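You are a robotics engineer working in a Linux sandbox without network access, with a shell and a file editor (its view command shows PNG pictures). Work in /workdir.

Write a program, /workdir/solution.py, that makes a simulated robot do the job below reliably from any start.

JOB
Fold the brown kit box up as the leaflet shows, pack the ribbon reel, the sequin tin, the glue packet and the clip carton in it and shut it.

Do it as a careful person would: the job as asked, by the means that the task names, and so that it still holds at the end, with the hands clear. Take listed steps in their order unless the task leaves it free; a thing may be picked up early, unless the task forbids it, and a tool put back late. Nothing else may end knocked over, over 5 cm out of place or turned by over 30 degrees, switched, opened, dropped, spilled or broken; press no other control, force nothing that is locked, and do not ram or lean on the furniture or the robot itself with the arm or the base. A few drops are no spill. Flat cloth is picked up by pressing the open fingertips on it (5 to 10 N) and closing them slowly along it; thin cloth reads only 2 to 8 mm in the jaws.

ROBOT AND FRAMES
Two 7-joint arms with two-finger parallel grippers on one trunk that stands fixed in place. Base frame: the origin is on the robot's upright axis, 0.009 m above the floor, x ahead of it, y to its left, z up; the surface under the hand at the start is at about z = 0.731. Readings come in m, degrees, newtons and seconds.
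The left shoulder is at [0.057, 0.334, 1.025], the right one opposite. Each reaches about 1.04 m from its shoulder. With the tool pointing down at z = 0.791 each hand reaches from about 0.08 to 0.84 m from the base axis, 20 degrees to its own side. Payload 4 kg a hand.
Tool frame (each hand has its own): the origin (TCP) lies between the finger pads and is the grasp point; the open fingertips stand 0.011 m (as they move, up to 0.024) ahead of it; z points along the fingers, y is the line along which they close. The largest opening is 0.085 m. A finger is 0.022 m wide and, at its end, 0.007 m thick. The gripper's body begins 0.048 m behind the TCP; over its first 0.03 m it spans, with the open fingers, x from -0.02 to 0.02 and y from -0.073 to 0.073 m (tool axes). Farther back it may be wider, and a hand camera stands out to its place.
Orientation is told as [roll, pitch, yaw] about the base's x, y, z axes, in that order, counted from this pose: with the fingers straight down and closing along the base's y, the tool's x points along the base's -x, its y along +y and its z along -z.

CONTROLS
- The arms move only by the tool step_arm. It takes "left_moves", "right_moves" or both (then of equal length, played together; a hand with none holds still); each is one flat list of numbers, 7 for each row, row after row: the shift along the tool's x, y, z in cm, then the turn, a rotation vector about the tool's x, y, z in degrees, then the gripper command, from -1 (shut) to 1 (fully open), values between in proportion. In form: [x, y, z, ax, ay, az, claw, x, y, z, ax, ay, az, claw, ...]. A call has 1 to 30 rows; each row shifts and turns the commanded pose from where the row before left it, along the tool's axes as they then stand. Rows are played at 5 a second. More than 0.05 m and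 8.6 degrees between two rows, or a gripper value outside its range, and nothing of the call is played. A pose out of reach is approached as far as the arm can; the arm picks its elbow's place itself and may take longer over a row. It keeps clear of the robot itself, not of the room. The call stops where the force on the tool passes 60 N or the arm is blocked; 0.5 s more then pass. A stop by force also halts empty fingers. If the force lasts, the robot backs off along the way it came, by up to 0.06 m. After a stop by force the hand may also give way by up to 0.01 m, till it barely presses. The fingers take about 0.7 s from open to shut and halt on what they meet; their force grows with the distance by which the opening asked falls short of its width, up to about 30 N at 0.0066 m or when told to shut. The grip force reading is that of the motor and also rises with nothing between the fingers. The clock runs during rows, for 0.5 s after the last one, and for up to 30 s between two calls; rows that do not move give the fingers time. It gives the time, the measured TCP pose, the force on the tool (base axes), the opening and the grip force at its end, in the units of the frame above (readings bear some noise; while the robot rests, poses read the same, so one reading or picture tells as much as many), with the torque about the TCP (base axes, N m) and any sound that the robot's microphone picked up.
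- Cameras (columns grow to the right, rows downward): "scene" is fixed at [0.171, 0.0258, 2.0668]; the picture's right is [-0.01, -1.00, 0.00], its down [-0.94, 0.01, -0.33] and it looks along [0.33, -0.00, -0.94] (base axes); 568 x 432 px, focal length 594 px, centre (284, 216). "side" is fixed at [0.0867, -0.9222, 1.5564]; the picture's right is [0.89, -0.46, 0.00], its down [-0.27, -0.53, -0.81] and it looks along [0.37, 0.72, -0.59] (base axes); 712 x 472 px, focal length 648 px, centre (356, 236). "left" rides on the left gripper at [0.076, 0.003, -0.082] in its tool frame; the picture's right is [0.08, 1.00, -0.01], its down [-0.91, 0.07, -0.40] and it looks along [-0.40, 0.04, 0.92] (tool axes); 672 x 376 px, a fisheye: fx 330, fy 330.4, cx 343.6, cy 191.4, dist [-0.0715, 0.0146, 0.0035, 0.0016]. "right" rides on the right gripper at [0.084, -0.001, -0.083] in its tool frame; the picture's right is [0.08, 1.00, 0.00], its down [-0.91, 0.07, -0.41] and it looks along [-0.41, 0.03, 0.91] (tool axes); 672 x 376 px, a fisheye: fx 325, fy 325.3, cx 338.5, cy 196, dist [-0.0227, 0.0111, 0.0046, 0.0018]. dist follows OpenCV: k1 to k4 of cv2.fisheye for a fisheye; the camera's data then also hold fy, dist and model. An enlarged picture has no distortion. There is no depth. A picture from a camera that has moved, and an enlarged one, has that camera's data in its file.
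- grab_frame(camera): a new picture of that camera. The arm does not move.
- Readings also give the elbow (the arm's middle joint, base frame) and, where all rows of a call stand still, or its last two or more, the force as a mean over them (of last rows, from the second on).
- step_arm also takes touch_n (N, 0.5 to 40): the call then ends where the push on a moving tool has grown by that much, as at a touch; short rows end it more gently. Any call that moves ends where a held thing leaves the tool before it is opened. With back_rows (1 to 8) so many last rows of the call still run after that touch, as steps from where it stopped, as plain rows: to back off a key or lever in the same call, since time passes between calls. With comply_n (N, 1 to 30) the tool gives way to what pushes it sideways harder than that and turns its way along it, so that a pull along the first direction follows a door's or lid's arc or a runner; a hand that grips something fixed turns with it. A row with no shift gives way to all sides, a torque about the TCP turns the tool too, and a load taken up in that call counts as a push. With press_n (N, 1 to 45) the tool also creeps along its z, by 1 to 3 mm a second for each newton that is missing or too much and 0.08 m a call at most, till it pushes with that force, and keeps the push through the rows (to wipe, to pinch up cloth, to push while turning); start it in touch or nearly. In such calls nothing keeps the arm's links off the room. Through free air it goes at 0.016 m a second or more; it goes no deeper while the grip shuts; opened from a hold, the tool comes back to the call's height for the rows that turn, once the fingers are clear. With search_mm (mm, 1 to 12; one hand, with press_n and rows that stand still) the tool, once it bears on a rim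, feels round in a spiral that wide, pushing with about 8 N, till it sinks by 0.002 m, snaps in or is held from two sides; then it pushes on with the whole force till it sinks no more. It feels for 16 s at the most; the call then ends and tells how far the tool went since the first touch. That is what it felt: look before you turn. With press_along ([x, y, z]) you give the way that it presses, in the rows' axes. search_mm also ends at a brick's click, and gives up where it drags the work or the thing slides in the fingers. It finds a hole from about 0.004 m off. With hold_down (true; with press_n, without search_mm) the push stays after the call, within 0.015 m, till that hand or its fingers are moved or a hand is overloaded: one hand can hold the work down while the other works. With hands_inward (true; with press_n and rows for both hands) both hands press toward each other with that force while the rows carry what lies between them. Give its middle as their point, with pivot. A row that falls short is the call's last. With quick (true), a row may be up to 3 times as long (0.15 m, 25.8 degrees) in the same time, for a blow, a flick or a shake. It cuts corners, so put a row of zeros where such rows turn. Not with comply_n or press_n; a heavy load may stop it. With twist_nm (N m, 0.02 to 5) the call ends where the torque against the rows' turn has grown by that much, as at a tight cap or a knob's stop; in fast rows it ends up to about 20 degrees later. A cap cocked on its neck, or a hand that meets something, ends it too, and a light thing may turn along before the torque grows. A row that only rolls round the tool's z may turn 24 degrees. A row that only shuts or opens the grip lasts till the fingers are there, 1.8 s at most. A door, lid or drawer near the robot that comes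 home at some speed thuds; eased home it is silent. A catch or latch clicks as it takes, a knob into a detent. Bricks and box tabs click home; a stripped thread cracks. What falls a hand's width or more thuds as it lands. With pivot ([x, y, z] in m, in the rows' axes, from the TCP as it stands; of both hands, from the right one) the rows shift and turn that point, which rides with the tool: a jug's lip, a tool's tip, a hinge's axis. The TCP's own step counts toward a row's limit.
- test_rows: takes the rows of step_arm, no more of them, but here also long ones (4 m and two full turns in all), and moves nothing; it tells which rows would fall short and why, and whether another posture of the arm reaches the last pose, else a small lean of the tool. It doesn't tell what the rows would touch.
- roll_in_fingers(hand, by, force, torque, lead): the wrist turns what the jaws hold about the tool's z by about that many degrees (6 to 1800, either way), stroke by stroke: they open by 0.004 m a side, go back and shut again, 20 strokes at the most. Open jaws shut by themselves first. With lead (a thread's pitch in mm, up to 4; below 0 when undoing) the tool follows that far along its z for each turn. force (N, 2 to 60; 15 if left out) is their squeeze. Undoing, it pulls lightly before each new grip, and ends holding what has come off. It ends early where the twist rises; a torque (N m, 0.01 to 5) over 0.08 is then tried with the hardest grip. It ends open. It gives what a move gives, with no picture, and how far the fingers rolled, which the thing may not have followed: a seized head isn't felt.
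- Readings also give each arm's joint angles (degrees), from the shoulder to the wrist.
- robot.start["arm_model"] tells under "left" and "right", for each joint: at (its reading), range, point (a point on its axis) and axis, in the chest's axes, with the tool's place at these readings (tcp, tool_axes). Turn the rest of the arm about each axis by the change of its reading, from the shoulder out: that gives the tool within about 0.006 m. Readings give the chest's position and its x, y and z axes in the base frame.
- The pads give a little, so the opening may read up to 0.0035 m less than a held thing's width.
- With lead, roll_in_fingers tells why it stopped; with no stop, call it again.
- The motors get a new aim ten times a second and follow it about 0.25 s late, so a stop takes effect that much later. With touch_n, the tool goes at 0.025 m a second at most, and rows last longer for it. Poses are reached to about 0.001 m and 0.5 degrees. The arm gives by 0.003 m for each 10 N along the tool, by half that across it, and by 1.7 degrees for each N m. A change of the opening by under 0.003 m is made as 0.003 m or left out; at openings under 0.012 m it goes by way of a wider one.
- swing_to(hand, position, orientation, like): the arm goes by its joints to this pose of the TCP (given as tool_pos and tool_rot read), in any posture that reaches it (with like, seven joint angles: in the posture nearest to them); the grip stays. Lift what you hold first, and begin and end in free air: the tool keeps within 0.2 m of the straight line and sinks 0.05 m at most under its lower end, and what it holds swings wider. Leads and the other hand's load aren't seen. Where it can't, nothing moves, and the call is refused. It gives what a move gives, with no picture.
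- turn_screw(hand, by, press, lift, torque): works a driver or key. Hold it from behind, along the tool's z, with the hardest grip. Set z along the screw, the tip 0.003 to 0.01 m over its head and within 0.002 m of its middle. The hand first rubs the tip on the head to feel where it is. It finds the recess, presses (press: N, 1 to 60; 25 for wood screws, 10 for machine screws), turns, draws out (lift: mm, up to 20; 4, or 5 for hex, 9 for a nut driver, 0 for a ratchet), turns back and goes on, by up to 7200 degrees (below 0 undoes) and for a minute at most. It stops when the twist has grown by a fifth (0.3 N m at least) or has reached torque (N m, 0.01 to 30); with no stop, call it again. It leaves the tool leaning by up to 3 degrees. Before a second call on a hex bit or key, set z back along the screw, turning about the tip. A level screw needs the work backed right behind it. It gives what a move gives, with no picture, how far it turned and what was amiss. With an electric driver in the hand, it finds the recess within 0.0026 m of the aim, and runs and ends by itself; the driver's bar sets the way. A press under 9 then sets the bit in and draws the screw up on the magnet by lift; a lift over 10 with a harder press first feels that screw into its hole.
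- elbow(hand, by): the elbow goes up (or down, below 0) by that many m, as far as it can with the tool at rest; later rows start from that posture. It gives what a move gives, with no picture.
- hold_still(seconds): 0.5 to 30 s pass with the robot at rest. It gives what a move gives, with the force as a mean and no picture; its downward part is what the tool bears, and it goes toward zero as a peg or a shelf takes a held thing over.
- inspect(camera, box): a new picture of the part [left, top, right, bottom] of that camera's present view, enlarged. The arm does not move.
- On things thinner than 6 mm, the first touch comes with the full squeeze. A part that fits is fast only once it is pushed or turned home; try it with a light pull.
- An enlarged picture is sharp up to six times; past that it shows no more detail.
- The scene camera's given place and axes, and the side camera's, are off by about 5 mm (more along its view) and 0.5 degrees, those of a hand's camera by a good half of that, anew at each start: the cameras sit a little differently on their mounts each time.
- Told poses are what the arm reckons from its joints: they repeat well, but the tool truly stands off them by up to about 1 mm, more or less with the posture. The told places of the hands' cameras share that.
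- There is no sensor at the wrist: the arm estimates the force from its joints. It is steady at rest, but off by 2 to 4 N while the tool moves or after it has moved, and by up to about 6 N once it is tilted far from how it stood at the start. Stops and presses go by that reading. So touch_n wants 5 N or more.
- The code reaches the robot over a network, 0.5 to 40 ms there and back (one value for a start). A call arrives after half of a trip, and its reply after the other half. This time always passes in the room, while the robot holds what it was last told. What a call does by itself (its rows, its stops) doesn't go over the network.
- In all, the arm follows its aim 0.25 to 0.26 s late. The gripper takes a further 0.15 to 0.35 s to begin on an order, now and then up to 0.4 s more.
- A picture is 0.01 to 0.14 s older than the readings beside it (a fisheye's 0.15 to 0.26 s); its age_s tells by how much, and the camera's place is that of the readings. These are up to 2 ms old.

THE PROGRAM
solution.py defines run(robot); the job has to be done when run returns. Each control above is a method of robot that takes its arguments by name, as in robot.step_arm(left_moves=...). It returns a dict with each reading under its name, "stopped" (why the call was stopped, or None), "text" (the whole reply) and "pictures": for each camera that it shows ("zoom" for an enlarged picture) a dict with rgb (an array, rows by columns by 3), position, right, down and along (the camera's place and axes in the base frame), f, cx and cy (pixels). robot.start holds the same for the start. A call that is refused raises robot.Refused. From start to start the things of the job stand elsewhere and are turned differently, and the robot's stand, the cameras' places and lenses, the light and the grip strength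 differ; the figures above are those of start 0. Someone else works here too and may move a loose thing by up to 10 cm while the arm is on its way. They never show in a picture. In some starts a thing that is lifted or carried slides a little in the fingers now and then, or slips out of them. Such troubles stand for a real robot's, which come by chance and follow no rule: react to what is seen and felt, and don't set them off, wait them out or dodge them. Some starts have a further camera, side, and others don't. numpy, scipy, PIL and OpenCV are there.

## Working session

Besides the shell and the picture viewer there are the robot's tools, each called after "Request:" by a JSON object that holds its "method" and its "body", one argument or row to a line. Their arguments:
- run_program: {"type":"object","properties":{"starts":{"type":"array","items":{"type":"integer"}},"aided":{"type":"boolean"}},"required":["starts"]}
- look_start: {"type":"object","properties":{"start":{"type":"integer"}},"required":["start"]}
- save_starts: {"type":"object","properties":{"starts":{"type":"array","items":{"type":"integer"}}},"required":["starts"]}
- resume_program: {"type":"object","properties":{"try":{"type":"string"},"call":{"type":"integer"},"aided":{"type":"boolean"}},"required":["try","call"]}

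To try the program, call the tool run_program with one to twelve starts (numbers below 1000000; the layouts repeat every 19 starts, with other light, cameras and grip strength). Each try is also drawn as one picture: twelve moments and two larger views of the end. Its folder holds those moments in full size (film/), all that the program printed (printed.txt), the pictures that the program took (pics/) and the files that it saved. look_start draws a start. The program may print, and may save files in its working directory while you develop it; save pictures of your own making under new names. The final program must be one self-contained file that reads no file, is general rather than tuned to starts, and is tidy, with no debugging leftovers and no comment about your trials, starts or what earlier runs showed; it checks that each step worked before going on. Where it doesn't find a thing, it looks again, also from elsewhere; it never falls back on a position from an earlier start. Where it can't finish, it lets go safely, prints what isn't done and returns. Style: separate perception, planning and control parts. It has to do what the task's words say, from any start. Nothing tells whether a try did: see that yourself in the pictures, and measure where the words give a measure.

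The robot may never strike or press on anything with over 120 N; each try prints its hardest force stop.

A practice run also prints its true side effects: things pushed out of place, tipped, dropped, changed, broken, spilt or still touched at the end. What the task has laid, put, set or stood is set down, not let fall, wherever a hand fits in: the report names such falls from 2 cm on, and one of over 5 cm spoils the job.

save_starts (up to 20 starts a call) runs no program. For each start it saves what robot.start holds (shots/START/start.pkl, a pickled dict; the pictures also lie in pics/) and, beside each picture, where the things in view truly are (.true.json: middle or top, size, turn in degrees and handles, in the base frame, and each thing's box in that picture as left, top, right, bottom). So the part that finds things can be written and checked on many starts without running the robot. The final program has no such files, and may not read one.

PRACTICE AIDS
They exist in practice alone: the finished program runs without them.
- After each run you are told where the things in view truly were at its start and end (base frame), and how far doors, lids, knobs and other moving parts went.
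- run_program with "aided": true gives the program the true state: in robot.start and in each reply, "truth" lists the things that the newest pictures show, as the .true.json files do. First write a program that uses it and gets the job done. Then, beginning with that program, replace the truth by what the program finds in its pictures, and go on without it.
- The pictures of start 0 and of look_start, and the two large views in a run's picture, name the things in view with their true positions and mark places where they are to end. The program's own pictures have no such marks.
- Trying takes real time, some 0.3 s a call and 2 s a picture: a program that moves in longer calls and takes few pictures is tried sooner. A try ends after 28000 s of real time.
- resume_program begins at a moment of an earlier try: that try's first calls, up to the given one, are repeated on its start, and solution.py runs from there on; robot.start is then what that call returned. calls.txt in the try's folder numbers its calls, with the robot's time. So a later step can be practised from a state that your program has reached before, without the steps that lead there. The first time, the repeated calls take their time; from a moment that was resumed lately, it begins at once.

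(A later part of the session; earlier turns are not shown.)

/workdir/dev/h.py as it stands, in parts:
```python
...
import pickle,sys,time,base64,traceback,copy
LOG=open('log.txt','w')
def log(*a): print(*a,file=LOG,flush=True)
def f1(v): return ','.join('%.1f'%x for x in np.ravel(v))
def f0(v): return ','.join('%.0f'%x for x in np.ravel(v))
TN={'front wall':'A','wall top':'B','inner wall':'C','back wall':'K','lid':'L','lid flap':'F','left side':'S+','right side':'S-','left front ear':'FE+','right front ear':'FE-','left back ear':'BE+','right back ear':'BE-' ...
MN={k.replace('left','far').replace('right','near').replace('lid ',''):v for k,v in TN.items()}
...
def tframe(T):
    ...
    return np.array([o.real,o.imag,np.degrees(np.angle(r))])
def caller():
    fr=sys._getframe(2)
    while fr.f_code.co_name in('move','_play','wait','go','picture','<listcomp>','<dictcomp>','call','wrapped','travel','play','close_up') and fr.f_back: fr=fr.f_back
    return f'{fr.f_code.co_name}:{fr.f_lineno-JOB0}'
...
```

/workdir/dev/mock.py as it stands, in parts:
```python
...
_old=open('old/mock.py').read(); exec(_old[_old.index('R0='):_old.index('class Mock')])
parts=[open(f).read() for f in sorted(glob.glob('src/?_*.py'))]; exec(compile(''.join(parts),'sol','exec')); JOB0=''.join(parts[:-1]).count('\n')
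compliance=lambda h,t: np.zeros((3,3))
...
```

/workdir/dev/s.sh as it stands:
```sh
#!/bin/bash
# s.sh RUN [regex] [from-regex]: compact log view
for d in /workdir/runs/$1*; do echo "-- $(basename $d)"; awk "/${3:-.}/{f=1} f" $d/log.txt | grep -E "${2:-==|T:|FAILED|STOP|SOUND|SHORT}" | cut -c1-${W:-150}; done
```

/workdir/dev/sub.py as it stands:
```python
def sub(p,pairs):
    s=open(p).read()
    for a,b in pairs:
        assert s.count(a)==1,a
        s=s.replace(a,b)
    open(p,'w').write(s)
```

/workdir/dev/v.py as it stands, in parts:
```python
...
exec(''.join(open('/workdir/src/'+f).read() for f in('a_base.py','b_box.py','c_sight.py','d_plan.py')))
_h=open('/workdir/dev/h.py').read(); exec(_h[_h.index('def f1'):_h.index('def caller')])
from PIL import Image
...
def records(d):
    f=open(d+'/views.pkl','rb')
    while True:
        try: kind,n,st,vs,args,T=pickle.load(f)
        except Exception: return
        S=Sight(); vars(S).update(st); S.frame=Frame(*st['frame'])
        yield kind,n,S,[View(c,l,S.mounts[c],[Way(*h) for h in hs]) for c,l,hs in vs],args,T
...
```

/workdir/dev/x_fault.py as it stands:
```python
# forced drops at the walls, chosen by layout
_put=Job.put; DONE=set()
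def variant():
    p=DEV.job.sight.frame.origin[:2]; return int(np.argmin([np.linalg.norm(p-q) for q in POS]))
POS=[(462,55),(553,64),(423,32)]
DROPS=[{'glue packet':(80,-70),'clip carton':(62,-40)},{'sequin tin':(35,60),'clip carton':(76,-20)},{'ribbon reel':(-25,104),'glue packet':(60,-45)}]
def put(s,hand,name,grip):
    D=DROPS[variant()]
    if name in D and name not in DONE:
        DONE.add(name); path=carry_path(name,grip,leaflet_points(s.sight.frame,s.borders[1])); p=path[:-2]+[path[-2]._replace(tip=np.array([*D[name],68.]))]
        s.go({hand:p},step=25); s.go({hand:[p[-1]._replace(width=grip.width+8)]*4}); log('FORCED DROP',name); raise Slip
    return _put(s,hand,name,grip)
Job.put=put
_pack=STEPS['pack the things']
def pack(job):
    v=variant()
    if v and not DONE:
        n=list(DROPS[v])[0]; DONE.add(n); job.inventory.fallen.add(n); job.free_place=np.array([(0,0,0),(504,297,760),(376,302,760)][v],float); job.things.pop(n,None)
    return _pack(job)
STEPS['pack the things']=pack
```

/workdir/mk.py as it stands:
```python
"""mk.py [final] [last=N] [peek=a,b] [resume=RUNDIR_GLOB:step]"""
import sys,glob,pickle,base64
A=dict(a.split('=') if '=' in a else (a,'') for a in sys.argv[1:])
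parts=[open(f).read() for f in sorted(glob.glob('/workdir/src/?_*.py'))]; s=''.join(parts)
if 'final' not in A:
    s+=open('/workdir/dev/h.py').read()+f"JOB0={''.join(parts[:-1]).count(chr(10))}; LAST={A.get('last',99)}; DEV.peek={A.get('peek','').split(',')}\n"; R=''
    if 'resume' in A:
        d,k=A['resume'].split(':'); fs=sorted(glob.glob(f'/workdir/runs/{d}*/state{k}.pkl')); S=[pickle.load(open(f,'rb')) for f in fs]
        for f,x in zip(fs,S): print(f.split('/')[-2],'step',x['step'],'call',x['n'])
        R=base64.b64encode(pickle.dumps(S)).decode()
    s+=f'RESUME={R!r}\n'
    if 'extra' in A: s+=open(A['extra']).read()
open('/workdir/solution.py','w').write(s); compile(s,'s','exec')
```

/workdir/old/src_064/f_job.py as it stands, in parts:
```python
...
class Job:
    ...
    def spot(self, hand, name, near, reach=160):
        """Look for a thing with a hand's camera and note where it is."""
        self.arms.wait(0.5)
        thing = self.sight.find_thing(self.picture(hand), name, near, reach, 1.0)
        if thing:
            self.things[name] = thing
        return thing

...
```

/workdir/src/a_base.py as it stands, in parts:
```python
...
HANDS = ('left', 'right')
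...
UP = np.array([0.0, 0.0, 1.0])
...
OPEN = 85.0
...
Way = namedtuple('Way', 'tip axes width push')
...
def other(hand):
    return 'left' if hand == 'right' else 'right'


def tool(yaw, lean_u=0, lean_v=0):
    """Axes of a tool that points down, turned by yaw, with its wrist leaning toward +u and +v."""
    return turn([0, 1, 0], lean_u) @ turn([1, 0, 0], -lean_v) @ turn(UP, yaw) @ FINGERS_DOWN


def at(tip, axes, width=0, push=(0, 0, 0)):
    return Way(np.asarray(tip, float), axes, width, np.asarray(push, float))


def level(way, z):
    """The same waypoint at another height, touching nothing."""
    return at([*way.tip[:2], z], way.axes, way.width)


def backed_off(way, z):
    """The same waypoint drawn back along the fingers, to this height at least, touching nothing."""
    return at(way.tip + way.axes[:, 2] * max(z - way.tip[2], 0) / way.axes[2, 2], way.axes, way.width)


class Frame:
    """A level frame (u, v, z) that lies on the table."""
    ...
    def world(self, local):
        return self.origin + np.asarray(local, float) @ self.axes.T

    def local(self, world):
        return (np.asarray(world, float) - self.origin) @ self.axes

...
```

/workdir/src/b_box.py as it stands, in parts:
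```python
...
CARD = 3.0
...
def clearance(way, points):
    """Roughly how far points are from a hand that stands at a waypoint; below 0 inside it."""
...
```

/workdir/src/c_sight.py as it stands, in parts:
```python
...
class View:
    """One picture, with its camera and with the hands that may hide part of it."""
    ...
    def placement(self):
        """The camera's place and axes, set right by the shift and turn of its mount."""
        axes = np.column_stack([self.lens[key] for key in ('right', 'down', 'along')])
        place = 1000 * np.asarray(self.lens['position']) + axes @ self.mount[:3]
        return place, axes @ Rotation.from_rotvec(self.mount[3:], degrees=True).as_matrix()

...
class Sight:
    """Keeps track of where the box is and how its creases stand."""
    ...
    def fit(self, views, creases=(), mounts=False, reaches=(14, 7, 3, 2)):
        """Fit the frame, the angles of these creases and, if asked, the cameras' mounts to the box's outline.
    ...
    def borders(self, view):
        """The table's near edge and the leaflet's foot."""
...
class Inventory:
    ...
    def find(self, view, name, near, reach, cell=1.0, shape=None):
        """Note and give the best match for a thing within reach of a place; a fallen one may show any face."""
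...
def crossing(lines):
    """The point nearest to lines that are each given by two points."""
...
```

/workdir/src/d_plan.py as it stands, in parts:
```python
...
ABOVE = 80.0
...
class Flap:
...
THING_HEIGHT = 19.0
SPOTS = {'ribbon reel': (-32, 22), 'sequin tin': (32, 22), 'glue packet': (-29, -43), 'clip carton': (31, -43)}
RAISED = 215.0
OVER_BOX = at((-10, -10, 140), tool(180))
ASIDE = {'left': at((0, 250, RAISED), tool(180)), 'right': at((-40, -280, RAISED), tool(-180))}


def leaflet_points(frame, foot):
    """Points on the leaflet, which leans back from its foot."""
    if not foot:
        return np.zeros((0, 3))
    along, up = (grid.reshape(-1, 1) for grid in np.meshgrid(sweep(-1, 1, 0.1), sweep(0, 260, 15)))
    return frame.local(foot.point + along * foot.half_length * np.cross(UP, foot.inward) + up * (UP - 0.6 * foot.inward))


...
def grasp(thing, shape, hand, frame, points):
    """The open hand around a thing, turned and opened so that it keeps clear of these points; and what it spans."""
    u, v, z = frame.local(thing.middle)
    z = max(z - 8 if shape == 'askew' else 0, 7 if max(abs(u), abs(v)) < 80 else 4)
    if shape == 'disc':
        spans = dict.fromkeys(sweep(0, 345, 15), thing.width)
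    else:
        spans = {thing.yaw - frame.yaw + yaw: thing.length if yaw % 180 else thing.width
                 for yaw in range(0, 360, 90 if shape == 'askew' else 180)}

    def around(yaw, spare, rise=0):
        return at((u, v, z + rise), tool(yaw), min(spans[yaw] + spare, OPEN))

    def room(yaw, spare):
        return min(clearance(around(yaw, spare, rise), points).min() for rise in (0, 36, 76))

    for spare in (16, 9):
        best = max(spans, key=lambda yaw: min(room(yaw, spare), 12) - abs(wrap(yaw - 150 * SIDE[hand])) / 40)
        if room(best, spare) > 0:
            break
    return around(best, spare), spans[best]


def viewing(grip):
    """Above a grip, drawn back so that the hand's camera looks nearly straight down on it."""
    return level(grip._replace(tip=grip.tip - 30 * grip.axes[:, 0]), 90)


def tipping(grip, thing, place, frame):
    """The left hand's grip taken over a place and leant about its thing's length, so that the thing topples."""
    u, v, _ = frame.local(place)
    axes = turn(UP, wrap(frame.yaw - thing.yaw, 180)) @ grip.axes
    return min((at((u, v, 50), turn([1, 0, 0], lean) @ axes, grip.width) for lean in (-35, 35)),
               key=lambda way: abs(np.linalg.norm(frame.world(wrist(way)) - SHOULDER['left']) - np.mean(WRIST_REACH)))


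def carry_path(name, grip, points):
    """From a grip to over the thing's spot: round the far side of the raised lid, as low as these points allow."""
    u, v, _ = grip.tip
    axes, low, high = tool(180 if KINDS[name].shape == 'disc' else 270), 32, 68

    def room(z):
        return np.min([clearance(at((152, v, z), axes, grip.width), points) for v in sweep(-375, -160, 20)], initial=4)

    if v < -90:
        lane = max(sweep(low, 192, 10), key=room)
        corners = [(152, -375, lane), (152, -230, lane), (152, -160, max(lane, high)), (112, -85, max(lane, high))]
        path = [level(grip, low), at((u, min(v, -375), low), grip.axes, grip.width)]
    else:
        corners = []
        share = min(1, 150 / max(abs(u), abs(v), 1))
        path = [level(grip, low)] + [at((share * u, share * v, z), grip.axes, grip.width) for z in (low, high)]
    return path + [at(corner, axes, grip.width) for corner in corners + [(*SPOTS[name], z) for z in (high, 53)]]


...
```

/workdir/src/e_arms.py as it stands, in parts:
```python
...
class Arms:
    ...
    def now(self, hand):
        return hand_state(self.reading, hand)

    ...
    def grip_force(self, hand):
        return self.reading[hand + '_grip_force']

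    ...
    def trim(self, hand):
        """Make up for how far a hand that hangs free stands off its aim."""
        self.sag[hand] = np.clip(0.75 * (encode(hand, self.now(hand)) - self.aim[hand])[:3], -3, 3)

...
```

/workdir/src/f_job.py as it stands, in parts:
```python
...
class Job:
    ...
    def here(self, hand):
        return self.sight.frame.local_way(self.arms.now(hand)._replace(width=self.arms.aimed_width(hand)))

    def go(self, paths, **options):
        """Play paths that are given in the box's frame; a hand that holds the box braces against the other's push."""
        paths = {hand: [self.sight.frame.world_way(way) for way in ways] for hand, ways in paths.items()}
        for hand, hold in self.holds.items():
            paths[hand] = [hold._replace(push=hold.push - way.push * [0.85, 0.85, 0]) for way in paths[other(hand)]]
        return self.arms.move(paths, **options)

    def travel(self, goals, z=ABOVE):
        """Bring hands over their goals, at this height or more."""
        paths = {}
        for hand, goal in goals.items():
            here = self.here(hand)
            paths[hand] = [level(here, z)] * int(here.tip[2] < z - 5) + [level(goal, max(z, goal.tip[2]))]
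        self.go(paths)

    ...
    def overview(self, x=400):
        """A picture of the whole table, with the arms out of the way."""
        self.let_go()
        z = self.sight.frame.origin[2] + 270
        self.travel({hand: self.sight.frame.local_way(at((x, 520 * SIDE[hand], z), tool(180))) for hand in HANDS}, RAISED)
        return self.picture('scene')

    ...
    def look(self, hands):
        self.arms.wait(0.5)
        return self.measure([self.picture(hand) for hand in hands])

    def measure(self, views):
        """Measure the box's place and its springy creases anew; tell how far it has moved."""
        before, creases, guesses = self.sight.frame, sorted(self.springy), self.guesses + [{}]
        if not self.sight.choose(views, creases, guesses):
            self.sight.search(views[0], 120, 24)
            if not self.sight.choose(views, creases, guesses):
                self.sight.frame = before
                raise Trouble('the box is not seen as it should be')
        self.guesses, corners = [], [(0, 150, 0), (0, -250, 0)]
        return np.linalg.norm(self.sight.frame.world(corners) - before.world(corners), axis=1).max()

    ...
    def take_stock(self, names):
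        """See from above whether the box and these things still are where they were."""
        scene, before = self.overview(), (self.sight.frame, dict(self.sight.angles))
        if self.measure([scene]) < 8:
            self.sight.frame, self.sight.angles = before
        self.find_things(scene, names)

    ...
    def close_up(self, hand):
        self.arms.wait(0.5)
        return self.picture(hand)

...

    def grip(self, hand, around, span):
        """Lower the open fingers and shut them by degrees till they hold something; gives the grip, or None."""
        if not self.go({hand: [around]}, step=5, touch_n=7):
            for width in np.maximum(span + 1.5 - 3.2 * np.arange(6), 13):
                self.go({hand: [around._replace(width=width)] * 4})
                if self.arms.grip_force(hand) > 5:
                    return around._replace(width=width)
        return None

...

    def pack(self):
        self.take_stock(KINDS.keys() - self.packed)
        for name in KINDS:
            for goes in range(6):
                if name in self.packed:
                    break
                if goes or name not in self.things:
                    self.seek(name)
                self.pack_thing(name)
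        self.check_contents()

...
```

```bash
cd /workdir && W=150 dev/s.sh 067_start10 "fit|FAILED|FORCED|STOP|T:|==|put:|ASKEW" | head -90
```

```text
-- 067_start10
== 6 pack the things call 292 t=0
#294 overview:69 scene T: F=62 W-=98
  #294 fit 1.00 423.5,32.3,13.5 
#299 pick:359 left T: A=89 B=90 C=89 S-=89 FE+=90 FE-=90 W+=99
#303 pick:367 left T: S+=89
#307 put:386 |l -31.8,22.3,53.3 w=54.0 g=17
#309 look:78 left T: K=40 BE-=86
  #310 fit 0.95 423.4,31.9,13.5 err -0.8,-1.9,0.2
#311 put:388 |l -32.2,22.7,33.5 w=54.0 g=18
#315 put:391 |l -62,22,90 w=50.7 g=0
#329 put:386 |l 32.7,21.9,53.6 w=50.7 g=33
#331 look:78 left T: BE+=85
  #332 fit 0.96 423.5,31.8,13.5 err -0.7,-1.9,0.2
#333 put:388 |l 32.6,21.7,34.2 w=50.7 g=33
#337 put:391 |l 3,22,91 w=49.6 g=0
#353 put:674 |r 60.3,-44.5,66.9 w=40.3 g=14
#354 put:674 |r 59.7,-44.7,66.2 w=43.7 g=0
FORCED DROP glue packet
  #356 fit 1.00 423.5,32.3,13.5 
#368 put:386 |l -29.4,-42.9,53.7 w=44.0 g=6
#370 look:78 left T: box -89.8,5.4,-0.1 tilt 2
#371 look:78 right T: tilt 2
  #371 fit 0.07 405.5,38.6,13.0 err 70.6,22.6,-0.4
  #371 fit 0.12 331.7,-27.0,0.2 err -3.2,-43.0,-13.2
FAILED Trouble('the box is not seen as it should be') 
#372 set_down:376 |l -29.3,-43.2,8.8 w=44.0 g=6 STOP in row 13 (left hand): the force on the tool changed by as
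== 6 pack the things call 376 t=642
  #378 fit 0.19 412.4,33.0,13.1 
  #378 fit 0.86 334.5,14.2,13.5 
#385 pick:364 |l 56.1,-45.9,49.6 w=46.5 g=0 STOP in row 9 (left hand): the force on the tool changed by as 
  #389 left glue packet: 402.6,-14.3,-76.0,49.2,36.1 err -1.4,1.7,0.0,-2.8,-4.9 ASKEW z=35 true 61,-46,14 tilt 0
  #392 left glue packet: 402.3,-11.7,-76.0,49.9,40.2 err -1.7,4.3,0.0,-2.1,-0.8 ASKEW z=35 true 61,-46,14 tilt 0
  #395 left glue packet: 402.4,-16.7,-76.4,51.0,42.3 err -1.6,-0.7,-0.4,-1.0,1.3 ASKEW z=26 true 61,-46,14 tilt 0
  #398 left glue packet: 402.3,-16.5,-76.0,51.4,42.7 err -1.7,-0.5,0.0,-0.6,1.7 ASKEW z=24 true 61,-46,14 tilt 0
#405 overview:69 scene T: L=-2
  #405 fit 0.82 356.4,11.6,8.0 
#410 pick:359 left T: K=34 box 1.1,0.4,1.2
#419 put:386 |l -29.2,-42.6,53.9 w=40.9 g=8
  #422 fit 0.47 355.8,10.6,9.1 err -1.4,-1.6,-0.2
  #422 fit 0.47 355.8,10.6,9.1 err -1.4,-1.6,-0.2
FAILED Trouble('the box is not seen as it should be') 
== 6 pack the things call 427 t=728
  #429 fit 0.83 356.4,11.6,8.0 
#442 pick:359 left T: K=33 W-=97
  #446 left glue packet: 186.0,-76.3,84.3,41.6,17.6 err -147.0,-43.3,-13.7,-10.4,-23.4 ASKEW z=35 true -29,-41,14 tilt 0
  #449 left glue packet: none ASKEW z=35 true -29,-41,14 tilt 0
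  #451 fit 0.82 356.4,11.6,7.8 
  #468 left glue packet: 340.1,-31.3,-81.9,49.3,39.7 err 7.1,1.7,0.1,-2.7,-1.3 ASKEW z=35 true -29,-41,14 tilt 0
  #471 left glue packet: 333.7,-29.1,-81.6,49.6,40.0 err 0.7,3.9,0.4,-2.4,-1.0 ASKEW z=35 true -29,-41,14 tilt 0
  #474 left glue packet: 331.3,-34.1,-81.9,51.8,41.6 err -1.7,-1.1,0.1,-0.2,0.6 ASKEW z=20 true -29,-41,14 tilt 0
  #477 left glue packet: 331.3,-34.2,-81.9,52.0,42.0 err -1.7,-1.2,0.1,0.0,1.0 ASKEW z=20 true -29,-41,14 tilt 0
#485 set_down:376 |l 59.0,283.1,19.9 w=40.9 g=10 STOP in row 11 (left hand): the force on the tool changed by as
  #489 fit 0.82 356.3,11.6,7.8 
#519 put:386 |l -29.0,-43.7,53.9 w=40.3 g=12
  #522 fit 0.48 355.7,10.9,9.2 err -1.6,-1.3,-0.0
  #522 fit 0.48 355.7,10.9,9.2 err -1.6,-1.3,-0.0
FAILED Trouble('the box is not seen as it should be') 
#523 set_down:376 |l -29.2,-42.9,8.0 w=40.3 g=11 STOP in row 13 (left hand): the force on the tool changed by as
== end t=898
```

```bash
cd /workdir && W=150 dev/s.sh 068_start13 "." "FORCED DROP glue" | grep -v overview | head -90
```

```text
-- 068_start13
FORCED DROP glue packet
  #329 fit 0.96 462.3,55.5,-14.9 
  #329 scene glue packet: 521.5,-32.9,76.0,51.8,41.7 err 1.5,-1.9,1.0,2.8,2.7
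#330 pick:355 |r -40,-280,215
#331 pick:356 |l 82,-100,215 w=51.1 g=0
#332 pick:358 |l 83,-101,92 w=51.1 g=0
  #334 left glue packet: 514.6,-49.4,74.7,68.4,54.2 err -5.4,-18.4,-0.3,19.4,15.2
#335 pick:363 |l 79,-88,81 w=63.3 g=0
#336 pick:364 |l 79.5,-89.0,47.4 w=63.6 g=1 STOP in row 9 (left hand): the force on the tool changed by as 
#337 lay_flat:401 |l 0,252,214 |r -39,-280,216
#338 lay_flat:403 |l 40,3,180
  #340 left glue packet: 509.8,-38.0,74.7,55.9,43.8 err -10.2,-7.0,-0.3,6.9,4.8 ASKEW z=35 true 79,-68,59 tilt 5
#341 lay_flat:403 |l 20,14,179
  #343 left glue packet: 512.1,-40.6,74.7,56.5,45.1 err -7.9,-9.6,-0.3,7.5,6.1 ASKEW z=35 true 79,-68,59 tilt 5
#344 lay_flat:403 |l 11,-64,179
#346 lay_flat:404 left T: K=36
  #346 left glue packet: 519.0,-29.9,76.0,48.7,38.8 err -1.0,1.1,1.0,-0.3,-0.2 ASKEW z=68 true 79,-68,59 tilt 5
  #349 left glue packet: 519.0,-29.8,76.0,49.7,39.3 err -1.0,1.2,1.0,0.7,0.3 ASKEW z=66 true 79,-68,59 tilt 5
#350 lay_flat:411 |l 77,-66,94 w=55.1 g=0
#351 grip:346 |l 77.4,-65.9,57.3 w=55.1 g=0
#352 grip:348 |l 77.5,-66.4,57.5 w=41.1 g=0
#353 grip:348 |l 77.5,-66.4,57.2 w=37.7 g=0
#355 lay_flat:415 |l -113.4,118.3,47.4 w=37.7 g=14
#356 set_down:376 |l -113.7,118.6,17.7 w=37.4 g=13 STOP in row 10 (left hand): the force on the tool changed by as
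#357 set_down:379 |l -113.2,117.1,17.6 w=45.1 g=0
#358 set_down:380 |l -114,59,101 w=45.1 g=0
  #360 fit 0.83 462.3,55.3,-14.9 
  #360 scene glue packet: 383.9,201.5,-14.0,48.9,38.3 err -0.1,-1.5,1.0,-0.1,-0.7
#361 pick:355 |r -39,-280,215
#362 pick:356 |l -142,123,215 w=54.0 g=0
#363 pick:358 |l -142,122,90 w=54.0 g=0
  #365 left glue packet: 383.0,203.9,-14.7,48.3,37.3 err -1.0,0.9,0.3,-0.7,-1.7
#366 pick:363 |l -114,125,80 w=54.0 g=0
#367 pick:364 |l -113.3,125.2,40.4 w=54.0 g=0
  #369 left glue packet: 370.9,207.0,78.7,38.2,24.6 err -13.1,4.0,-86.3,-10.8,-14.4
#370 pick:371 |l -113,124,80 w=54.0 g=0
#371 pick:358 |l -128,154,90 w=41.1 g=0
  #373 left glue packet: 383.5,204.0,-14.5,48.8,39.3 err -0.5,1.0,0.5,-0.2,0.3
#374 pick:363 |l -113,124,80 w=55.1 g=0
#375 pick:364 |l -113.3,124.4,40.6 w=55.1 g=0
  #377 left glue packet: 371.3,206.8,76.0,38.1,24.7 err -12.7,3.8,-89.0,-10.9,-14.3
#378 pick:371 |l -113,125,81 w=55.1 g=0
#379 pick:358 |l -126,153,90 w=41.1 g=0
  #381 left glue packet: 383.3,203.5,-14.7,49.2,40.1 err -0.7,0.5,0.3,0.2,1.1
#382 pick:363 |l -113,124,80 w=55.9 g=0
#383 pick:364 |l -113.4,124.0,40.0 w=55.9 g=0
  #385 left glue packet: 371.9,206.9,76.0,38.1,25.4 err -12.1,3.9,-89.0,-10.9,-13.6
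#386 pick:371 |l -113,124,81 w=55.9 g=0
#387 lay_flat:401 |l 1,250,214
#388 lay_flat:403 |l 41,-0,180
  #390 left glue packet: 379.6,62.0,-12.1,58.4,12.6 err -4.4,-141.0,2.9,9.4,-26.4 ASKEW z=35 true -112,123,10 tilt 0
#391 lay_flat:403 |l -130,75,180
  #393 left glue packet: none ASKEW z=35 true -112,123,10 tilt 0
  #395 fit 0.82 462.4,55.3,-14.9 
  #395 scene glue packet: 383.9,201.5,-14.0,48.9,38.3 err -0.1,-1.5,1.0,-0.1,-0.7
#396 pick:355 |r -40,-280,214
#397 pick:356 |l -141,122,215 w=54.8 g=0
#398 pick:358 |l -141,121,90 w=54.8 g=0
  #400 left glue packet: 383.2,203.7,-14.7,48.4,37.1 err -0.8,0.7,0.3,-0.6,-1.9
#401 pick:363 |l -112,124,80 w=54.8 g=0
#402 pick:364 |l -112.0,123.6,40.4 w=54.8 g=0
  #404 left glue packet: 372.4,206.4,76.0,38.1,26.4 err -11.6,3.4,-89.0,-10.9,-12.6
#405 pick:371 |l -114,124,82 w=54.8 g=0
#406 pick:358 |l -125,153,91 w=42.9 g=0
  #408 left glue packet: 383.4,204.0,-14.0,49.0,38.8 err -0.6,1.0,1.0,-0.0,-0.2
#409 pick:363 |l -113,124,81 w=54.8 g=0
#410 pick:364 |l -113.5,124.2,41.2 w=54.8 g=0
  #412 left glue packet: 371.9,206.8,76.0,38.3,26.4 err -12.1,3.8,-89.0,-10.7,-12.6
#413 pick:371 |l -113,124,81 w=54.8 g=0
#414 pick:358 |l -125,154,91 w=42.9 g=0
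  #416 left glue packet: 383.4,203.8,-14.0,49.2,39.7 err -0.6,0.8,1.0,0.2,0.7
#417 pick:363 |l -113,123,81 w=55.5 g=0
#418 pick:364 |l -112.8,123.6,41.7 w=55.5 g=0
  #420 left glue packet: 372.5,206.3,75.5,38.3,26.6 err -11.5,3.3,-89.5,-10.7,-12.4
#421 pick:371 |l -113,124,81 w=55.5 g=0
#422 lay_flat:401 |l -0,250,215
#423 lay_flat:403 |l 40,1,181
  #425 left glue packet: 377.4,64.0,-11.6,60.8,13.4 err -6.6,-139.0,3.4,11.8,-25.6 ASKEW z=35 true -112,123,10 tilt 0
#426 lay_flat:403 |l -133,77,180
  #428 left glue packet: none ASKEW z=35 true -112,123,10 tilt 0
  #430 fit 0.83 462.3,55.3,-14.9 
  #430 scene glue packet: 383.8,201.4,-14.7,49.1,38.0 err -0.2,-1.6,0.3,0.1,-1.0
#431 pick:355 |r -40,-280,215
#432 pick:356 |l -143,122,216 w=54.0 g=0
#433 pick:358 |l -142,121,90 w=54.0 g=0
  #435 left glue packet: 383.1,203.7,-14.4,48.7,37.1 err -0.9,0.7,0.6,-0.3,-1.9
#436 pick:363 |l -113,123,80 w=54.0 g=0
#437 pick:364 |l -113.4,123.1,40.5 w=54.0 g=0
  #439 left glue packet: 371.6,206.6,76.0,38.1,25.9 err -12.4,3.6,-89.0,-10.9,-13.1
```

```bash
cd /workdir && W=150 dev/s.sh 068_start13 "." "FORCED DROP clip" | grep -v overview | head -32; ls dev; sed -n 1,30p dev/t2.py
```

```text
-- 068_start13
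FORCED DROP clip carton
  #515 fit 0.83 462.6,55.3,-15.0 
  #515 scene clip carton: 510.9,1.6,74.1,52.8,35.7 err -0.1,-0.4,-0.9,1.8,2.7
#516 pick:355 |r -40,-280,214
#517 pick:356 |l 62,-71,218 w=51.4 g=0
#518 pick:358 |l 63,-69,93 w=51.4 g=0
  #520 left clip carton: 511.2,2.3,74.1,51.7,34.6 err 0.2,0.3,-0.9,0.7,1.6
#521 pick:363 |l 63,-39,83 w=51.4 g=0
#522 pick:364 |l 62.8,-38.9,43.5 w=51.4 g=0
  #524 left clip carton: 511.8,4.3,74.5,58.0,34.4 err 0.8,2.3,-0.5,7.0,1.4
#525 grip:346 |l 62.0,-38.7,10.3 w=51.4 g=0
#526 grip:348 |l 62.2,-38.7,10.7 w=36.6 g=0
#528 put:386 |l 31.3,-43.0,57.0 w=35.9 g=10
#530 look:78 left T: box -33.8,-3.2,-0.0 tilt 1
#531 look:78 right T: tilt 1
  #531 fit 0.43 425.2,53.4,-15.2 err -2.5,-7.2,-0.5
  #531 fit 0.07 467.6,192.7,-10.0 err 39.8,132.1,4.8
FAILED Trouble('the box is not seen as it should be') 
#532 set_down:376 |l 31.4,-42.8,10.9 w=35.9 g=10 STOP in row 13 (left hand): the force on the tool changed by as
#533 set_down:379 |l 30.2,-42.4,8.0 w=44.4 g=0
#534 set_down:380 |l 29,-43,97 w=44.4 g=0
#535 withdraw:514 |l 26,-44,213 w=44.4 g=0
== 6 pack the things call 536 t=858
  #538 fit 0.15 460.4,52.0,-14.5 
  #538 fit 0.83 428.3,60.2,-14.8 
  #538 scene clip carton: 478.5,5.5,74.7,52.6,33.5 err -0.5,-0.5,-0.3,1.6,0.5
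  #538 scene glue packet: 383.9,201.8,-14.0,48.9,37.8 err -0.1,-1.2,1.0,-0.1,-1.2
#539 pick:355 |r -41,-280,214
#540 pick:356 |l -112,126,212 w=47.4 g=0
#541 pick:358 |l -110,125,86 w=47.4 g=0
  #543 left glue packet: 382.9,203.8,-14.0,48.7,37.1 err -1.1,0.8,1.0,-0.3,-1.9
cam.py
e1.py
e10.py
e11.py
e12.py
e13.py
e14.py
e15.py
e16.py
e2.py
e3.py
e4.py
e5.py
e6.py
e7.py
e8.py
e9.py
fitk.py
fitk2.py
h.py
last.sh
lay.pkl
lib0.py
ll.sh
mock.py
mv.py
ops.py
ops2.py
outl.py
peek.py
rect.py
s.sh
sub.py
t1.py
t2.py
t3.py
t4.py
t5.py
t6.py
top.py
v.py
x_fault.py
x_hold.py
x_lift.py
zm.py
exec(open('dev/t1.py').read().split("if __name__")[0])
np.set_printoptions(precision=1,suppress=True,linewidth=200); ims=[]
def cases():
    for d in sorted(glob.glob('runs/045_*')):
        R=pickle.load(open(d+'/shots.pkl','rb')); T={}
        for c,r in R: T.update({t['name']:t for t in r['truth']})
        yield d[-2:],R[0][1],pickle.load(open(d+'/hist.pkl','rb'))[0][2],T
    for s in range(19):
        r=pickle.load(open(f'shots/{s}/start.pkl','rb')); T={}
        for f in glob.glob(f'shots/{s}/pics/*.true.json'): T.update({t['name']:t for t in __import__('json').load(open(f))['things']})
        yield str(s),r,r,T
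LAY={}
for n,r,rd,T in cases():
    t=truth(T); S=Sight(); v=S.view('scene',r,rd); ok=S.find_blank(v); t0=time.time()
    o=f'{n} {ok} {np.r_[S.frame.origin[:2]-t[:2],S.frame.yaw-t[3]]}'
    B=S.borders(v); G=level_grid((500,0),600,S.frame.origin[2],4); im=np.nan_to_num(v.colours(G)).astype(np.uint8); px=lambda p: tuple(np.round((p-G[0,0])[1::-1]/4).astype(int).tolist())
    for b in B:
        if b: a=np.cross(UP,b.inward)*b.half_length; cv2.line(im,px(b.point-a),px(b.point+a),(255,0,0))
    for k in KINDS:
        th=S.find_thing(v,k,np.array([500,0,S.frame.origin[2]+16]),600,2.0)
        if th: cv2.circle(im,px(th.middle),10,(255,0,255))
        o+=f' | {k[:4]} '+(f"{np.linalg.norm(th.middle[:2]-np.array(T[k]['centre'][:2])*1000):.0f} s{S.score:.2f}" if th else 'none')
    print(o,'%.1fs'%(time.time()-t0)); im=np.ascontiguousarray(im[::-1,::-1][55:245]); cv2.putText(im,n,(3,185),0,.7,(255,255,0),2); ims.append(im)
    d=np.r_[t[:2]-S.frame.origin[:2],0]; LAY[n]=(t,[tuple(b._replace(point=b.point+d)) if b else None for b in B],{k:T[k] for k in KINDS})
pickle.dump(LAY,open('dev/lay.pkl','wb'))
ims+=[ims[0]*0]*3
Image.fromarray(np.vstack([np.hstack(ims[i:i+6]) for i in range(0,30,6)])).save('pics/a.png')
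```

```bash
cd /workdir && grep -l "left the tool" runs/*/calls.txt runs/*/log.txt 2>/dev/null; ls runs/059_start195; grep -n -B3 "left the tool" runs/059_start19[59]/calls.txt | cut -c1-260; grep -h -B2 -A0 "put.*STOP.*held\|put.*g=0$" runs/05[56]*/log.txt | grep -B2 "STOP.*held" | cut -c1-170
```

```text
runs/009_start0/log.txt
runs/010_start0/log.txt
runs/044_start0/log.txt
runs/046_start0/log.txt
runs/049_start7/log.txt
runs/055_start67/log.txt
runs/055_start69/log.txt
runs/056_start82/log.txt
runs/056_start87/log.txt
runs/056_start90/log.txt
runs/056_start92/log.txt
calls.txt
film
film.png
pics
printed.txt
solution.py
#292 pick:354 |l 104.2,239.9,4.0 w=63.7 g=0
#293 pick:356 |l 104.0,240.0,4.4 w=50.8 g=0
#295 put:375 |l 59.8,129.7,67.6 w=46.9 g=0 STOP in row 10 (left hand): the held thing left the tool; the c
--
#273 pick:354 |l 9.8,281.7,4.5 w=61.2 g=0
#274 pick:356 |l 11.0,282.0,5.3 w=47.6 g=4
#276 put:375 |l -32.9,22.4,68.6 w=41.1 g=0 STOP in row 16 (left hand): the held thing left the tool; the c
--
#251 pick:359 |l -20.8,319.8,2.4 w=64.0 g=0
#252 pick:361 |l -20.6,319.3,2.7 w=51.5 g=4
#254 put:380 |l -10.4,173.7,30.4 w=46.7 g=0 STOP in row 9 (left hand): the held thing left the tool; the co
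--
#314 pick:361 |r -43.5,-376.7,3.6 w=39.0 g=0
#315 pick:361 |r -43.6,-376.8,4.4 w=34.9 g=27
#316 put:380 |r -44.1,-376.8,31.7 w=39.7 g=0 STOP in row 3 (right hand): the held thing left the tool; the c
--
#300 pick:361 |r -42.9,-405.3,4.6 w=43.6 g=0
#301 pick:361 |r -42.9,-405.3,4.4 w=41.9 g=5
#302 put:380 |r 151.8,-165.6,65.5 w=40.3 g=0 STOP in row 21 (right hand): the held thing left the tool; the 
```

```bash
cd /workdir && cat > dev/t7.py <<'E'
import glob,pickle,sys,copy
exec(''.join(open(f).read() for f in sorted(glob.glob('src/?_*.py'))))
exec(open('dev/h.py').read().split("def caller")[0].replace("open('log.txt','w')","sys.stdout"))
def load(d):
    f=open(d+'/views.pkl','rb')
    while True:
        try: yield pickle.load(f)
        except EOFError: return
def job(d):
    out=[]
    for kind,n,st,views,args,T in load(d):
        if kind!='fit' or not 25<st['angles']['back wall']<50 or args[0]: continue
        o=f'{d[5:]} #{n} {[v[0][0] for v in views]}'
        for cr in ([],['back wall']):
            S=Sight(); s=copy.deepcopy(st); vars(S).update(s); S.frame=Frame(*s['frame'])
            V=[View(c,l,S.mounts[c],[Way(*h) for h in H]) for c,l,H in views]
            q=S.fit(V,cr); t=tframe(T)
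            o+=f' | {q:.2f} {f1(np.r_[S.frame.origin[:2],S.frame.yaw]-(t if t is not None else np.r_[s["frame"][:2],s["frame"][3]]))}{"" if t is not None else "~"} K={S.angles["back wall"]:.1f}'
        out.append(o+f" true {T.get('back wall',{}).get('now')}")
    return out[:7]+out[7:][-4:]
from multiprocessing import Pool
for o in Pool(4).map(job,sys.argv[1:]): print('\n'.join(o))
E
timeout 550 python3 dev/t7.py runs/056_start90 runs/056_start82 runs/056_start94 runs/067_start10
```

```text
056_start90 #242 ['s'] | 1.00 0.1,1.3,-0.0~ K=40.6 | 1.00 -0.0,1.6,-0.0~ K=40.2 true None
056_start90 #257 ['l', 'r'] | 0.99 -0.8,-1.6,0.5 K=40.6 | 1.00 -0.8,-1.2,0.4 K=40.5 true 40.3
056_start90 #285 ['l', 'r'] | 0.96 -0.4,-1.4,0.3 K=40.6 | 0.97 -0.4,-1.3,0.3 K=40.5 true 40.3
056_start90 #308 ['l', 'r'] | 0.92 -0.0,0.5,0.1 K=40.6 | 0.93 -0.0,0.5,0.1 K=40.9 true 40.3
056_start90 #331 ['l', 'r'] | 0.86 0.1,1.3,-0.0 K=40.6 | 0.86 0.1,1.3,-0.0 K=40.7 true 40.3
056_start90 #348 ['r'] | 1.00 -0.3,-1.8,0.3 K=40.6 | 1.00 -0.2,-2.0,0.3 K=40.7 true None
056_start82 #242 ['s'] | 0.99 1.2,1.3,-0.3~ K=40.8 | 0.99 1.3,1.6,-0.2~ K=40.5 true None
056_start82 #256 ['s'] | 0.99 1.2,1.3,-0.3~ K=40.8 | 0.99 1.3,1.6,-0.2~ K=40.6 true None
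056_start82 #271 ['l', 'r'] | 0.89 -1.5,-1.6,0.4 K=40.8 | 0.94 -1.2,-0.9,0.3 K=40.5 true 40.3
056_start82 #292 ['l', 'r'] | 0.93 -0.8,-1.8,0.1 K=40.8 | 0.94 -0.7,-1.2,0.1 K=40.6 true 40.3
056_start82 #316 ['l', 'r'] | 0.96 -0.1,0.5,-0.1 K=40.8 | 0.95 -0.1,0.5,-0.1 K=40.4 true 40.3
056_start82 #339 ['l', 'r'] | 0.94 0.2,0.4,-0.1 K=40.8 | 0.94 0.2,0.4,-0.1 K=40.8 true 40.3
056_start82 #356 ['r'] | 0.96 -1.3,-1.9,0.2 K=40.8 | 0.96 -1.3,-4.1,0.3 K=41.6 true None
056_start94 #260 ['s'] | 1.00 1.7,1.0,-0.2~ K=40.5 | 1.00 1.7,0.8,-0.2~ K=40.7 true None
056_start94 #275 ['l', 'r'] | 0.89 -2.5,-1.2,0.4 K=40.5 | 0.89 -2.5,-0.8,0.4 K=40.4 true 40.3
056_start94 #297 ['l', 'r'] | 0.89 -1.1,-1.2,0.1 K=40.5 | 0.90 -1.1,-1.0,0.1 K=40.5 true 40.3
056_start94 #321 ['l', 'r'] | 0.83 -0.3,1.0,0.2 K=40.5 | 0.84 -0.4,1.0,0.2 K=58.3 true 40.3
056_start94 #343 ['l', 'r'] | 0.91 -0.3,0.6,0.1 K=40.5 | 0.91 -0.3,0.6,0.1 K=40.5 true 40.3
056_start94 #361 ['r'] | 0.97 -2.5,-1.5,0.2 K=40.5 | 0.97 -2.4,-2.3,0.2 K=40.8 true None
067_start10 #294 ['s'] | 1.00 0.2,0.4,-0.0~ K=40.5 | 1.00 0.1,0.8,0.0~ K=40.1 true None
067_start10 #310 ['l', 'r'] | 0.95 -0.8,-1.9,0.2 K=40.5 | 0.95 -0.9,-1.7,0.1 K=40.4 true 40.3
067_start10 #332 ['l', 'r'] | 0.96 -0.7,-1.9,0.2 K=40.5 | 0.96 -0.7,-2.0,0.2 K=40.5 true 40.3
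067_start10 #356 ['s'] | 1.00 0.0,0.5,-0.0~ K=40.5 | 1.00 -0.1,0.9,0.0~ K=40.1 true None
067_start10 #371 ['l', 'r'] | 0.07 70.6,22.6,-0.4 K=40.5 | 0.07 78.1,13.2,2.9 K=45.1 true 39.7
067_start10 #371 ['l', 'r'] | 0.12 -3.2,-43.0,-13.2 K=40.5 | 0.21 -2.5,-21.3,-23.5 K=-3.2 true 39.7
067_start10 #378 ['s'] | 0.19 -11.2,1.2,-0.4~ K=40.5 | 0.23 -11.3,2.1,-0.2~ K=39.0 true None
067_start10 #451 ['s'] | 0.82 -0.0,0.0,-0.2~ K=40.5 | 1.00 0.2,0.1,1.3~ K=31.2 true None
067_start10 #489 ['s'] | 0.82 -0.1,-0.0,-0.2~ K=40.5 | 1.00 0.2,0.1,1.3~ K=31.2 true None
067_start10 #522 ['l', 'r'] | 0.48 -1.6,-1.3,-0.0 K=40.5 | 0.90 -1.4,-1.8,-0.0 K=31.7 true 33.0
067_start10 #522 ['l', 'r'] | 0.48 -1.6,-1.3,-0.0 K=40.5 | 0.90 -1.4,-1.8,-0.0 K=31.7 true 33.0
```

```bash
cd /workdir
python3 - <<'E'
exec(open('dev/sub.py').read())
sub('src/d_plan.py',[
('''    """The open hand around a thing, turned and opened so that it keeps clear of these points; and what it spans."""
''','''    """How to take a thing so that the hand keeps clear of these points, also as it shuts."""
'''),
("    z = max(z - 8 if shape == 'askew' else 0, 7 if max(abs(u), abs(v)) < 80 else 4)\n","    z = max(z - 8, 7) if shape == 'askew' else 4\n"),
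('''        return min(clearance(around(yaw, spare, rise), points).min() for rise in (0, 36, 76))
''','''        ways = [around(yaw, -6)] + [around(yaw, spare, rise) for rise in (0, 36, 76)]
        return min(clearance(way, points).min() for way in ways)
'''),
("    return around(best, spare), spans[best]\n","    return Grasp(around(best, spare), spans[best], room(best, spare))\n"),
('''ASIDE = {'left': at((0, 250, RAISED), tool(180)), 'right': at((-40, -280, RAISED), tool(-180))}
''','''ASIDE = {'left': at((0, 250, RAISED), tool(180)), 'right': at((-40, -280, RAISED), tool(-180))}

# The open hand around a thing, the thing's size between the fingers and the room that the hand has there.
Grasp = namedtuple('Grasp', 'around span room')
'''),
('''def carry_path(''','''def shove_path(name, contact, force=6):
    """From a contact with a thing's top to its spot, bearing on it all the way."""
    shift = np.append(np.subtract(SPOTS[name], contact.tip[:2]), 0)
    push = force * (0.5 * shift / max(np.linalg.norm(shift), 10) - UP)
    return [at(contact.tip, contact.axes, 0, -force * UP), at(contact.tip + shift, contact.axes, 0, push)]


def carry_path(''')])
s=open('src/f_job.py').read()
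a=s.index("    def grip(self, hand, around, span):"); b=s.index("    def pack(self):")
s=s[:a]+'''    def grip(self, hand, plan):
        """Lower the open fingers and shut them by degrees till they hold something; gives the grip, or None."""
        if not self.go({hand: [plan.around]}, step=5, touch_n=7):
            for width in np.maximum(plan.span + 1.5 - 3.2 * np.arange(6), 13):
                self.go({hand: [plan.around._replace(width=width)] * 4})
                if self.arms.grip_force(hand) > 5:
                    return plan.around._replace(width=width)
        return None

    def pick(self, hand, name):
        """Take a thing that lies flat on the table, once it is seen twice at one place; gives the grip, or None."""
        self.travel({other(hand): ASIDE[other(hand)]}, RAISED)
        self.travel({hand: viewing(self.grasp(hand, name).around)}, RAISED)
        thing = None
        for _ in range(3):
            self.go({hand: [viewing(self.grasp(hand, name).around)]})
            before, thing = thing, self.inventory.find(self.close_up(hand), name, self.things[name].middle, 160)
            plan = self.grasp(hand, name)
            if not thing or plan.room < -2 and name in self.inventory.fallen:
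                return None
            self.go({hand: [level(plan.around, ABOVE)]})
            if self.go({hand: [level(plan.around, 40)]}, step=5, touch_n=7):
                return None
            self.arms.trim(hand)
            again = self.inventory.find(self.close_up(hand), name, thing.middle, 160)
            steady = any(seen and np.linalg.norm(seen.middle - thing.middle) < 9 for seen in (before, again))
            grip = steady and self.grip(hand, plan)
            if grip:
                return grip
            self.go({hand: [level(plan.around, ABOVE)]}, step=20)
        return None

    def set_down(self, hand, way, floor):
        """Lower what a hand holds till it stands, let go of it and draw back."""
        self.go({hand: [level(way, floor + 3.5)]}, step=4, touch_n=7)
        self.carrier = None
        loose = level(way, self.here(hand).tip[2])._replace(width=min(self.arms.now(hand).width + 8, OPEN))
        self.go({hand: [loose] * 4})
        self.go({hand: [backed_off(loose, max(100, loose.tip[2] + 30))]}, step=20)

    def confirm(self, hand, name):
        """A thing counts as packed once it is seen at its spot."""
        self.go({hand: [viewing(self.here(hand))]})
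        place = self.sight.frame.world([*SPOTS[name], CARD + THING_HEIGHT])
        thing = self.inventory.find(self.close_up(hand), name, place, 160)
        if thing and np.linalg.norm(thing.middle - place) < 13:
            self.packed.add(name)
        else:
            self.inventory.fallen.add(name)

    def put(self, hand, name, grip):
        """Carry a thing to its spot in the box."""
        path = carry_path(name, grip, leaflet_points(self.sight.frame, self.borders[1]))
        self.carrier = hand
        self.go({hand: path}, step=25, carrier=hand)
        self.look(HANDS)
        self.go({hand: [path[-1], level(path[-1], 34)]}, step=20, carrier=hand)
        self.arms.trim(hand)
        self.set_down(hand, path[-1], CARD)
        self.confirm(hand, name)

    def shove(self, name):
        """Slide a thing that lies flat in the box to its spot, with the fingertips on its top."""
        over = level(at(self.sight.frame.local(self.things[name].middle), tool(180)), 55)
        self.go({'left': [level(over, 180), over]}, step=25)
        if self.go({'left': [level(over, 12)]}, step=4, touch_n=7):
            self.go({'left': shove_path(name, self.here('left'))}, step=4)
        self.go({'left': [level(self.here('left'), 90)]}, step=20)
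        self.confirm('left', name)

    def lay_flat(self, name):
        """Take a thing that lies askew and lay it flat at a free place."""
        plan = self.grasp('left', name, 'askew')
        self.go({'left': [level(plan.around, z) for z in (180, 95)]})
        grip = self.grip('left', plan)
        if grip:
            self.carrier, tipped = 'left', tipping(grip, self.things[name], self.free_place, self.sight.frame)
            self.go({'left': [level(grip, 110), level(tipped, 110), tipped]}, step=25, carrier='left')
            self.set_down('left', tipped, 0)

    def retrieve(self, name):
        """Find a thing that has fallen in or against the box, from three sides, and set it right."""
        frame, lines = self.sight.frame, []
        place = frame.world([0, 0, 35])
        self.travel(ASIDE, RAISED)
        for aside in ((40, 0, 0), (-50, 90, 0), (-66, 0, 0), (-66, 0, 0)):
            self.go({'left': [level(at(frame.local(place) + aside, tool(180)), 180)]})
            view = self.close_up('left')
            thing = self.inventory.find(view, name, place, 90 if lines else 150, shape='askew')
            if not thing:
                return
            lines.append((view.placement()[0], thing.middle))
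            place = crossing(lines)
        if np.all(np.abs(frame.local(place)) < [75, 75, 30]) and self.inventory.find(view, name, place, 90):
            self.shove(name)
        else:
            self.lay_flat(name)

    def pack_thing(self, name):
        """One go at a thing."""
        u, v, _ = self.sight.frame.local(self.things[name].middle) if name in self.things else (0, 0, 0)
        hand = 'left' if v > -90 else 'right'
        try:
            grip = max(abs(u), abs(v)) > 90 and self.pick(hand, name)
            if grip:
                if self.free_place is None:
                    self.free_place = self.things[name].middle
                self.put(hand, name, grip)
            elif name in self.inventory.fallen:
                self.retrieve(name)
        except Slip:
            print(f'The {name} slipped out of the fingers.')
            self.inventory.fallen.add(name)
            self.carrier = None

'''+s[b:]
open('src/f_job.py','w').write(s)
sub('src/f_job.py',[
('''    def measure(self, views):
''','''    def measure(self, views, creases=()):
'''),
("before, creases, guesses = self.sight.frame, sorted(self.springy), self.guesses + [{}]","before, creases, guesses = self.sight.frame, sorted(self.springy.union(creases)), self.guesses + [{}]"),
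('''"""Measure the box's place and its springy creases anew; tell how far it has moved."""''','''"""Measure the box's place, these creases and the springy ones anew; tell how far the box has moved."""'''),
('''        """See from above whether the box and these things still are where they were."""
        scene, before = self.overview(), (self.sight.frame, dict(self.sight.angles))
        if self.measure([scene]) < 8:
            self.sight.frame, self.sight.angles = before
''','''        """See from above whether the box, its lid and these things still are where they were."""
        scene, frame, angles = self.overview(), self.sight.frame, dict(self.sight.angles)
        moved = self.measure([scene], ['back wall'] if angles['back wall'] > 20 else [])
        if moved < 8 and abs(self.sight.angles['back wall'] - angles['back wall']) < 2.5:
            self.sight.frame, self.sight.angles = frame, angles
''')])
E
python3 mk.py resume=057:6 extra=dev/x_fault.py; timeout 300 python3 dev/mock.py 10 13 2>&1 | tail -12
```

```text
057_start10 step 6 call 292
057_start13 step 6 call 264
057_start8 step 6 call 307
  LANE glue packet 32.0 13
  LANE clip carton 32.0 14
The box is folded, packed and shut.
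  calls 329 time 491 pictures 60
start 13
  roll_home:251 fold_front:270 attempt:547 6.0 link1 link1 4 reach 330..334
  roll_home:252 fold_front:270 attempt:547 7.7 link1 link1 0 reach 540..540
  roll_home:259 fold_front:270 attempt:547 7.0 finger link1 0 reach 348..472
  LANE glue packet 32.0 13
  LANE clip carton 32.0 16
The box is folded, packed and shut.
  calls 336 time 501 pictures 60
```

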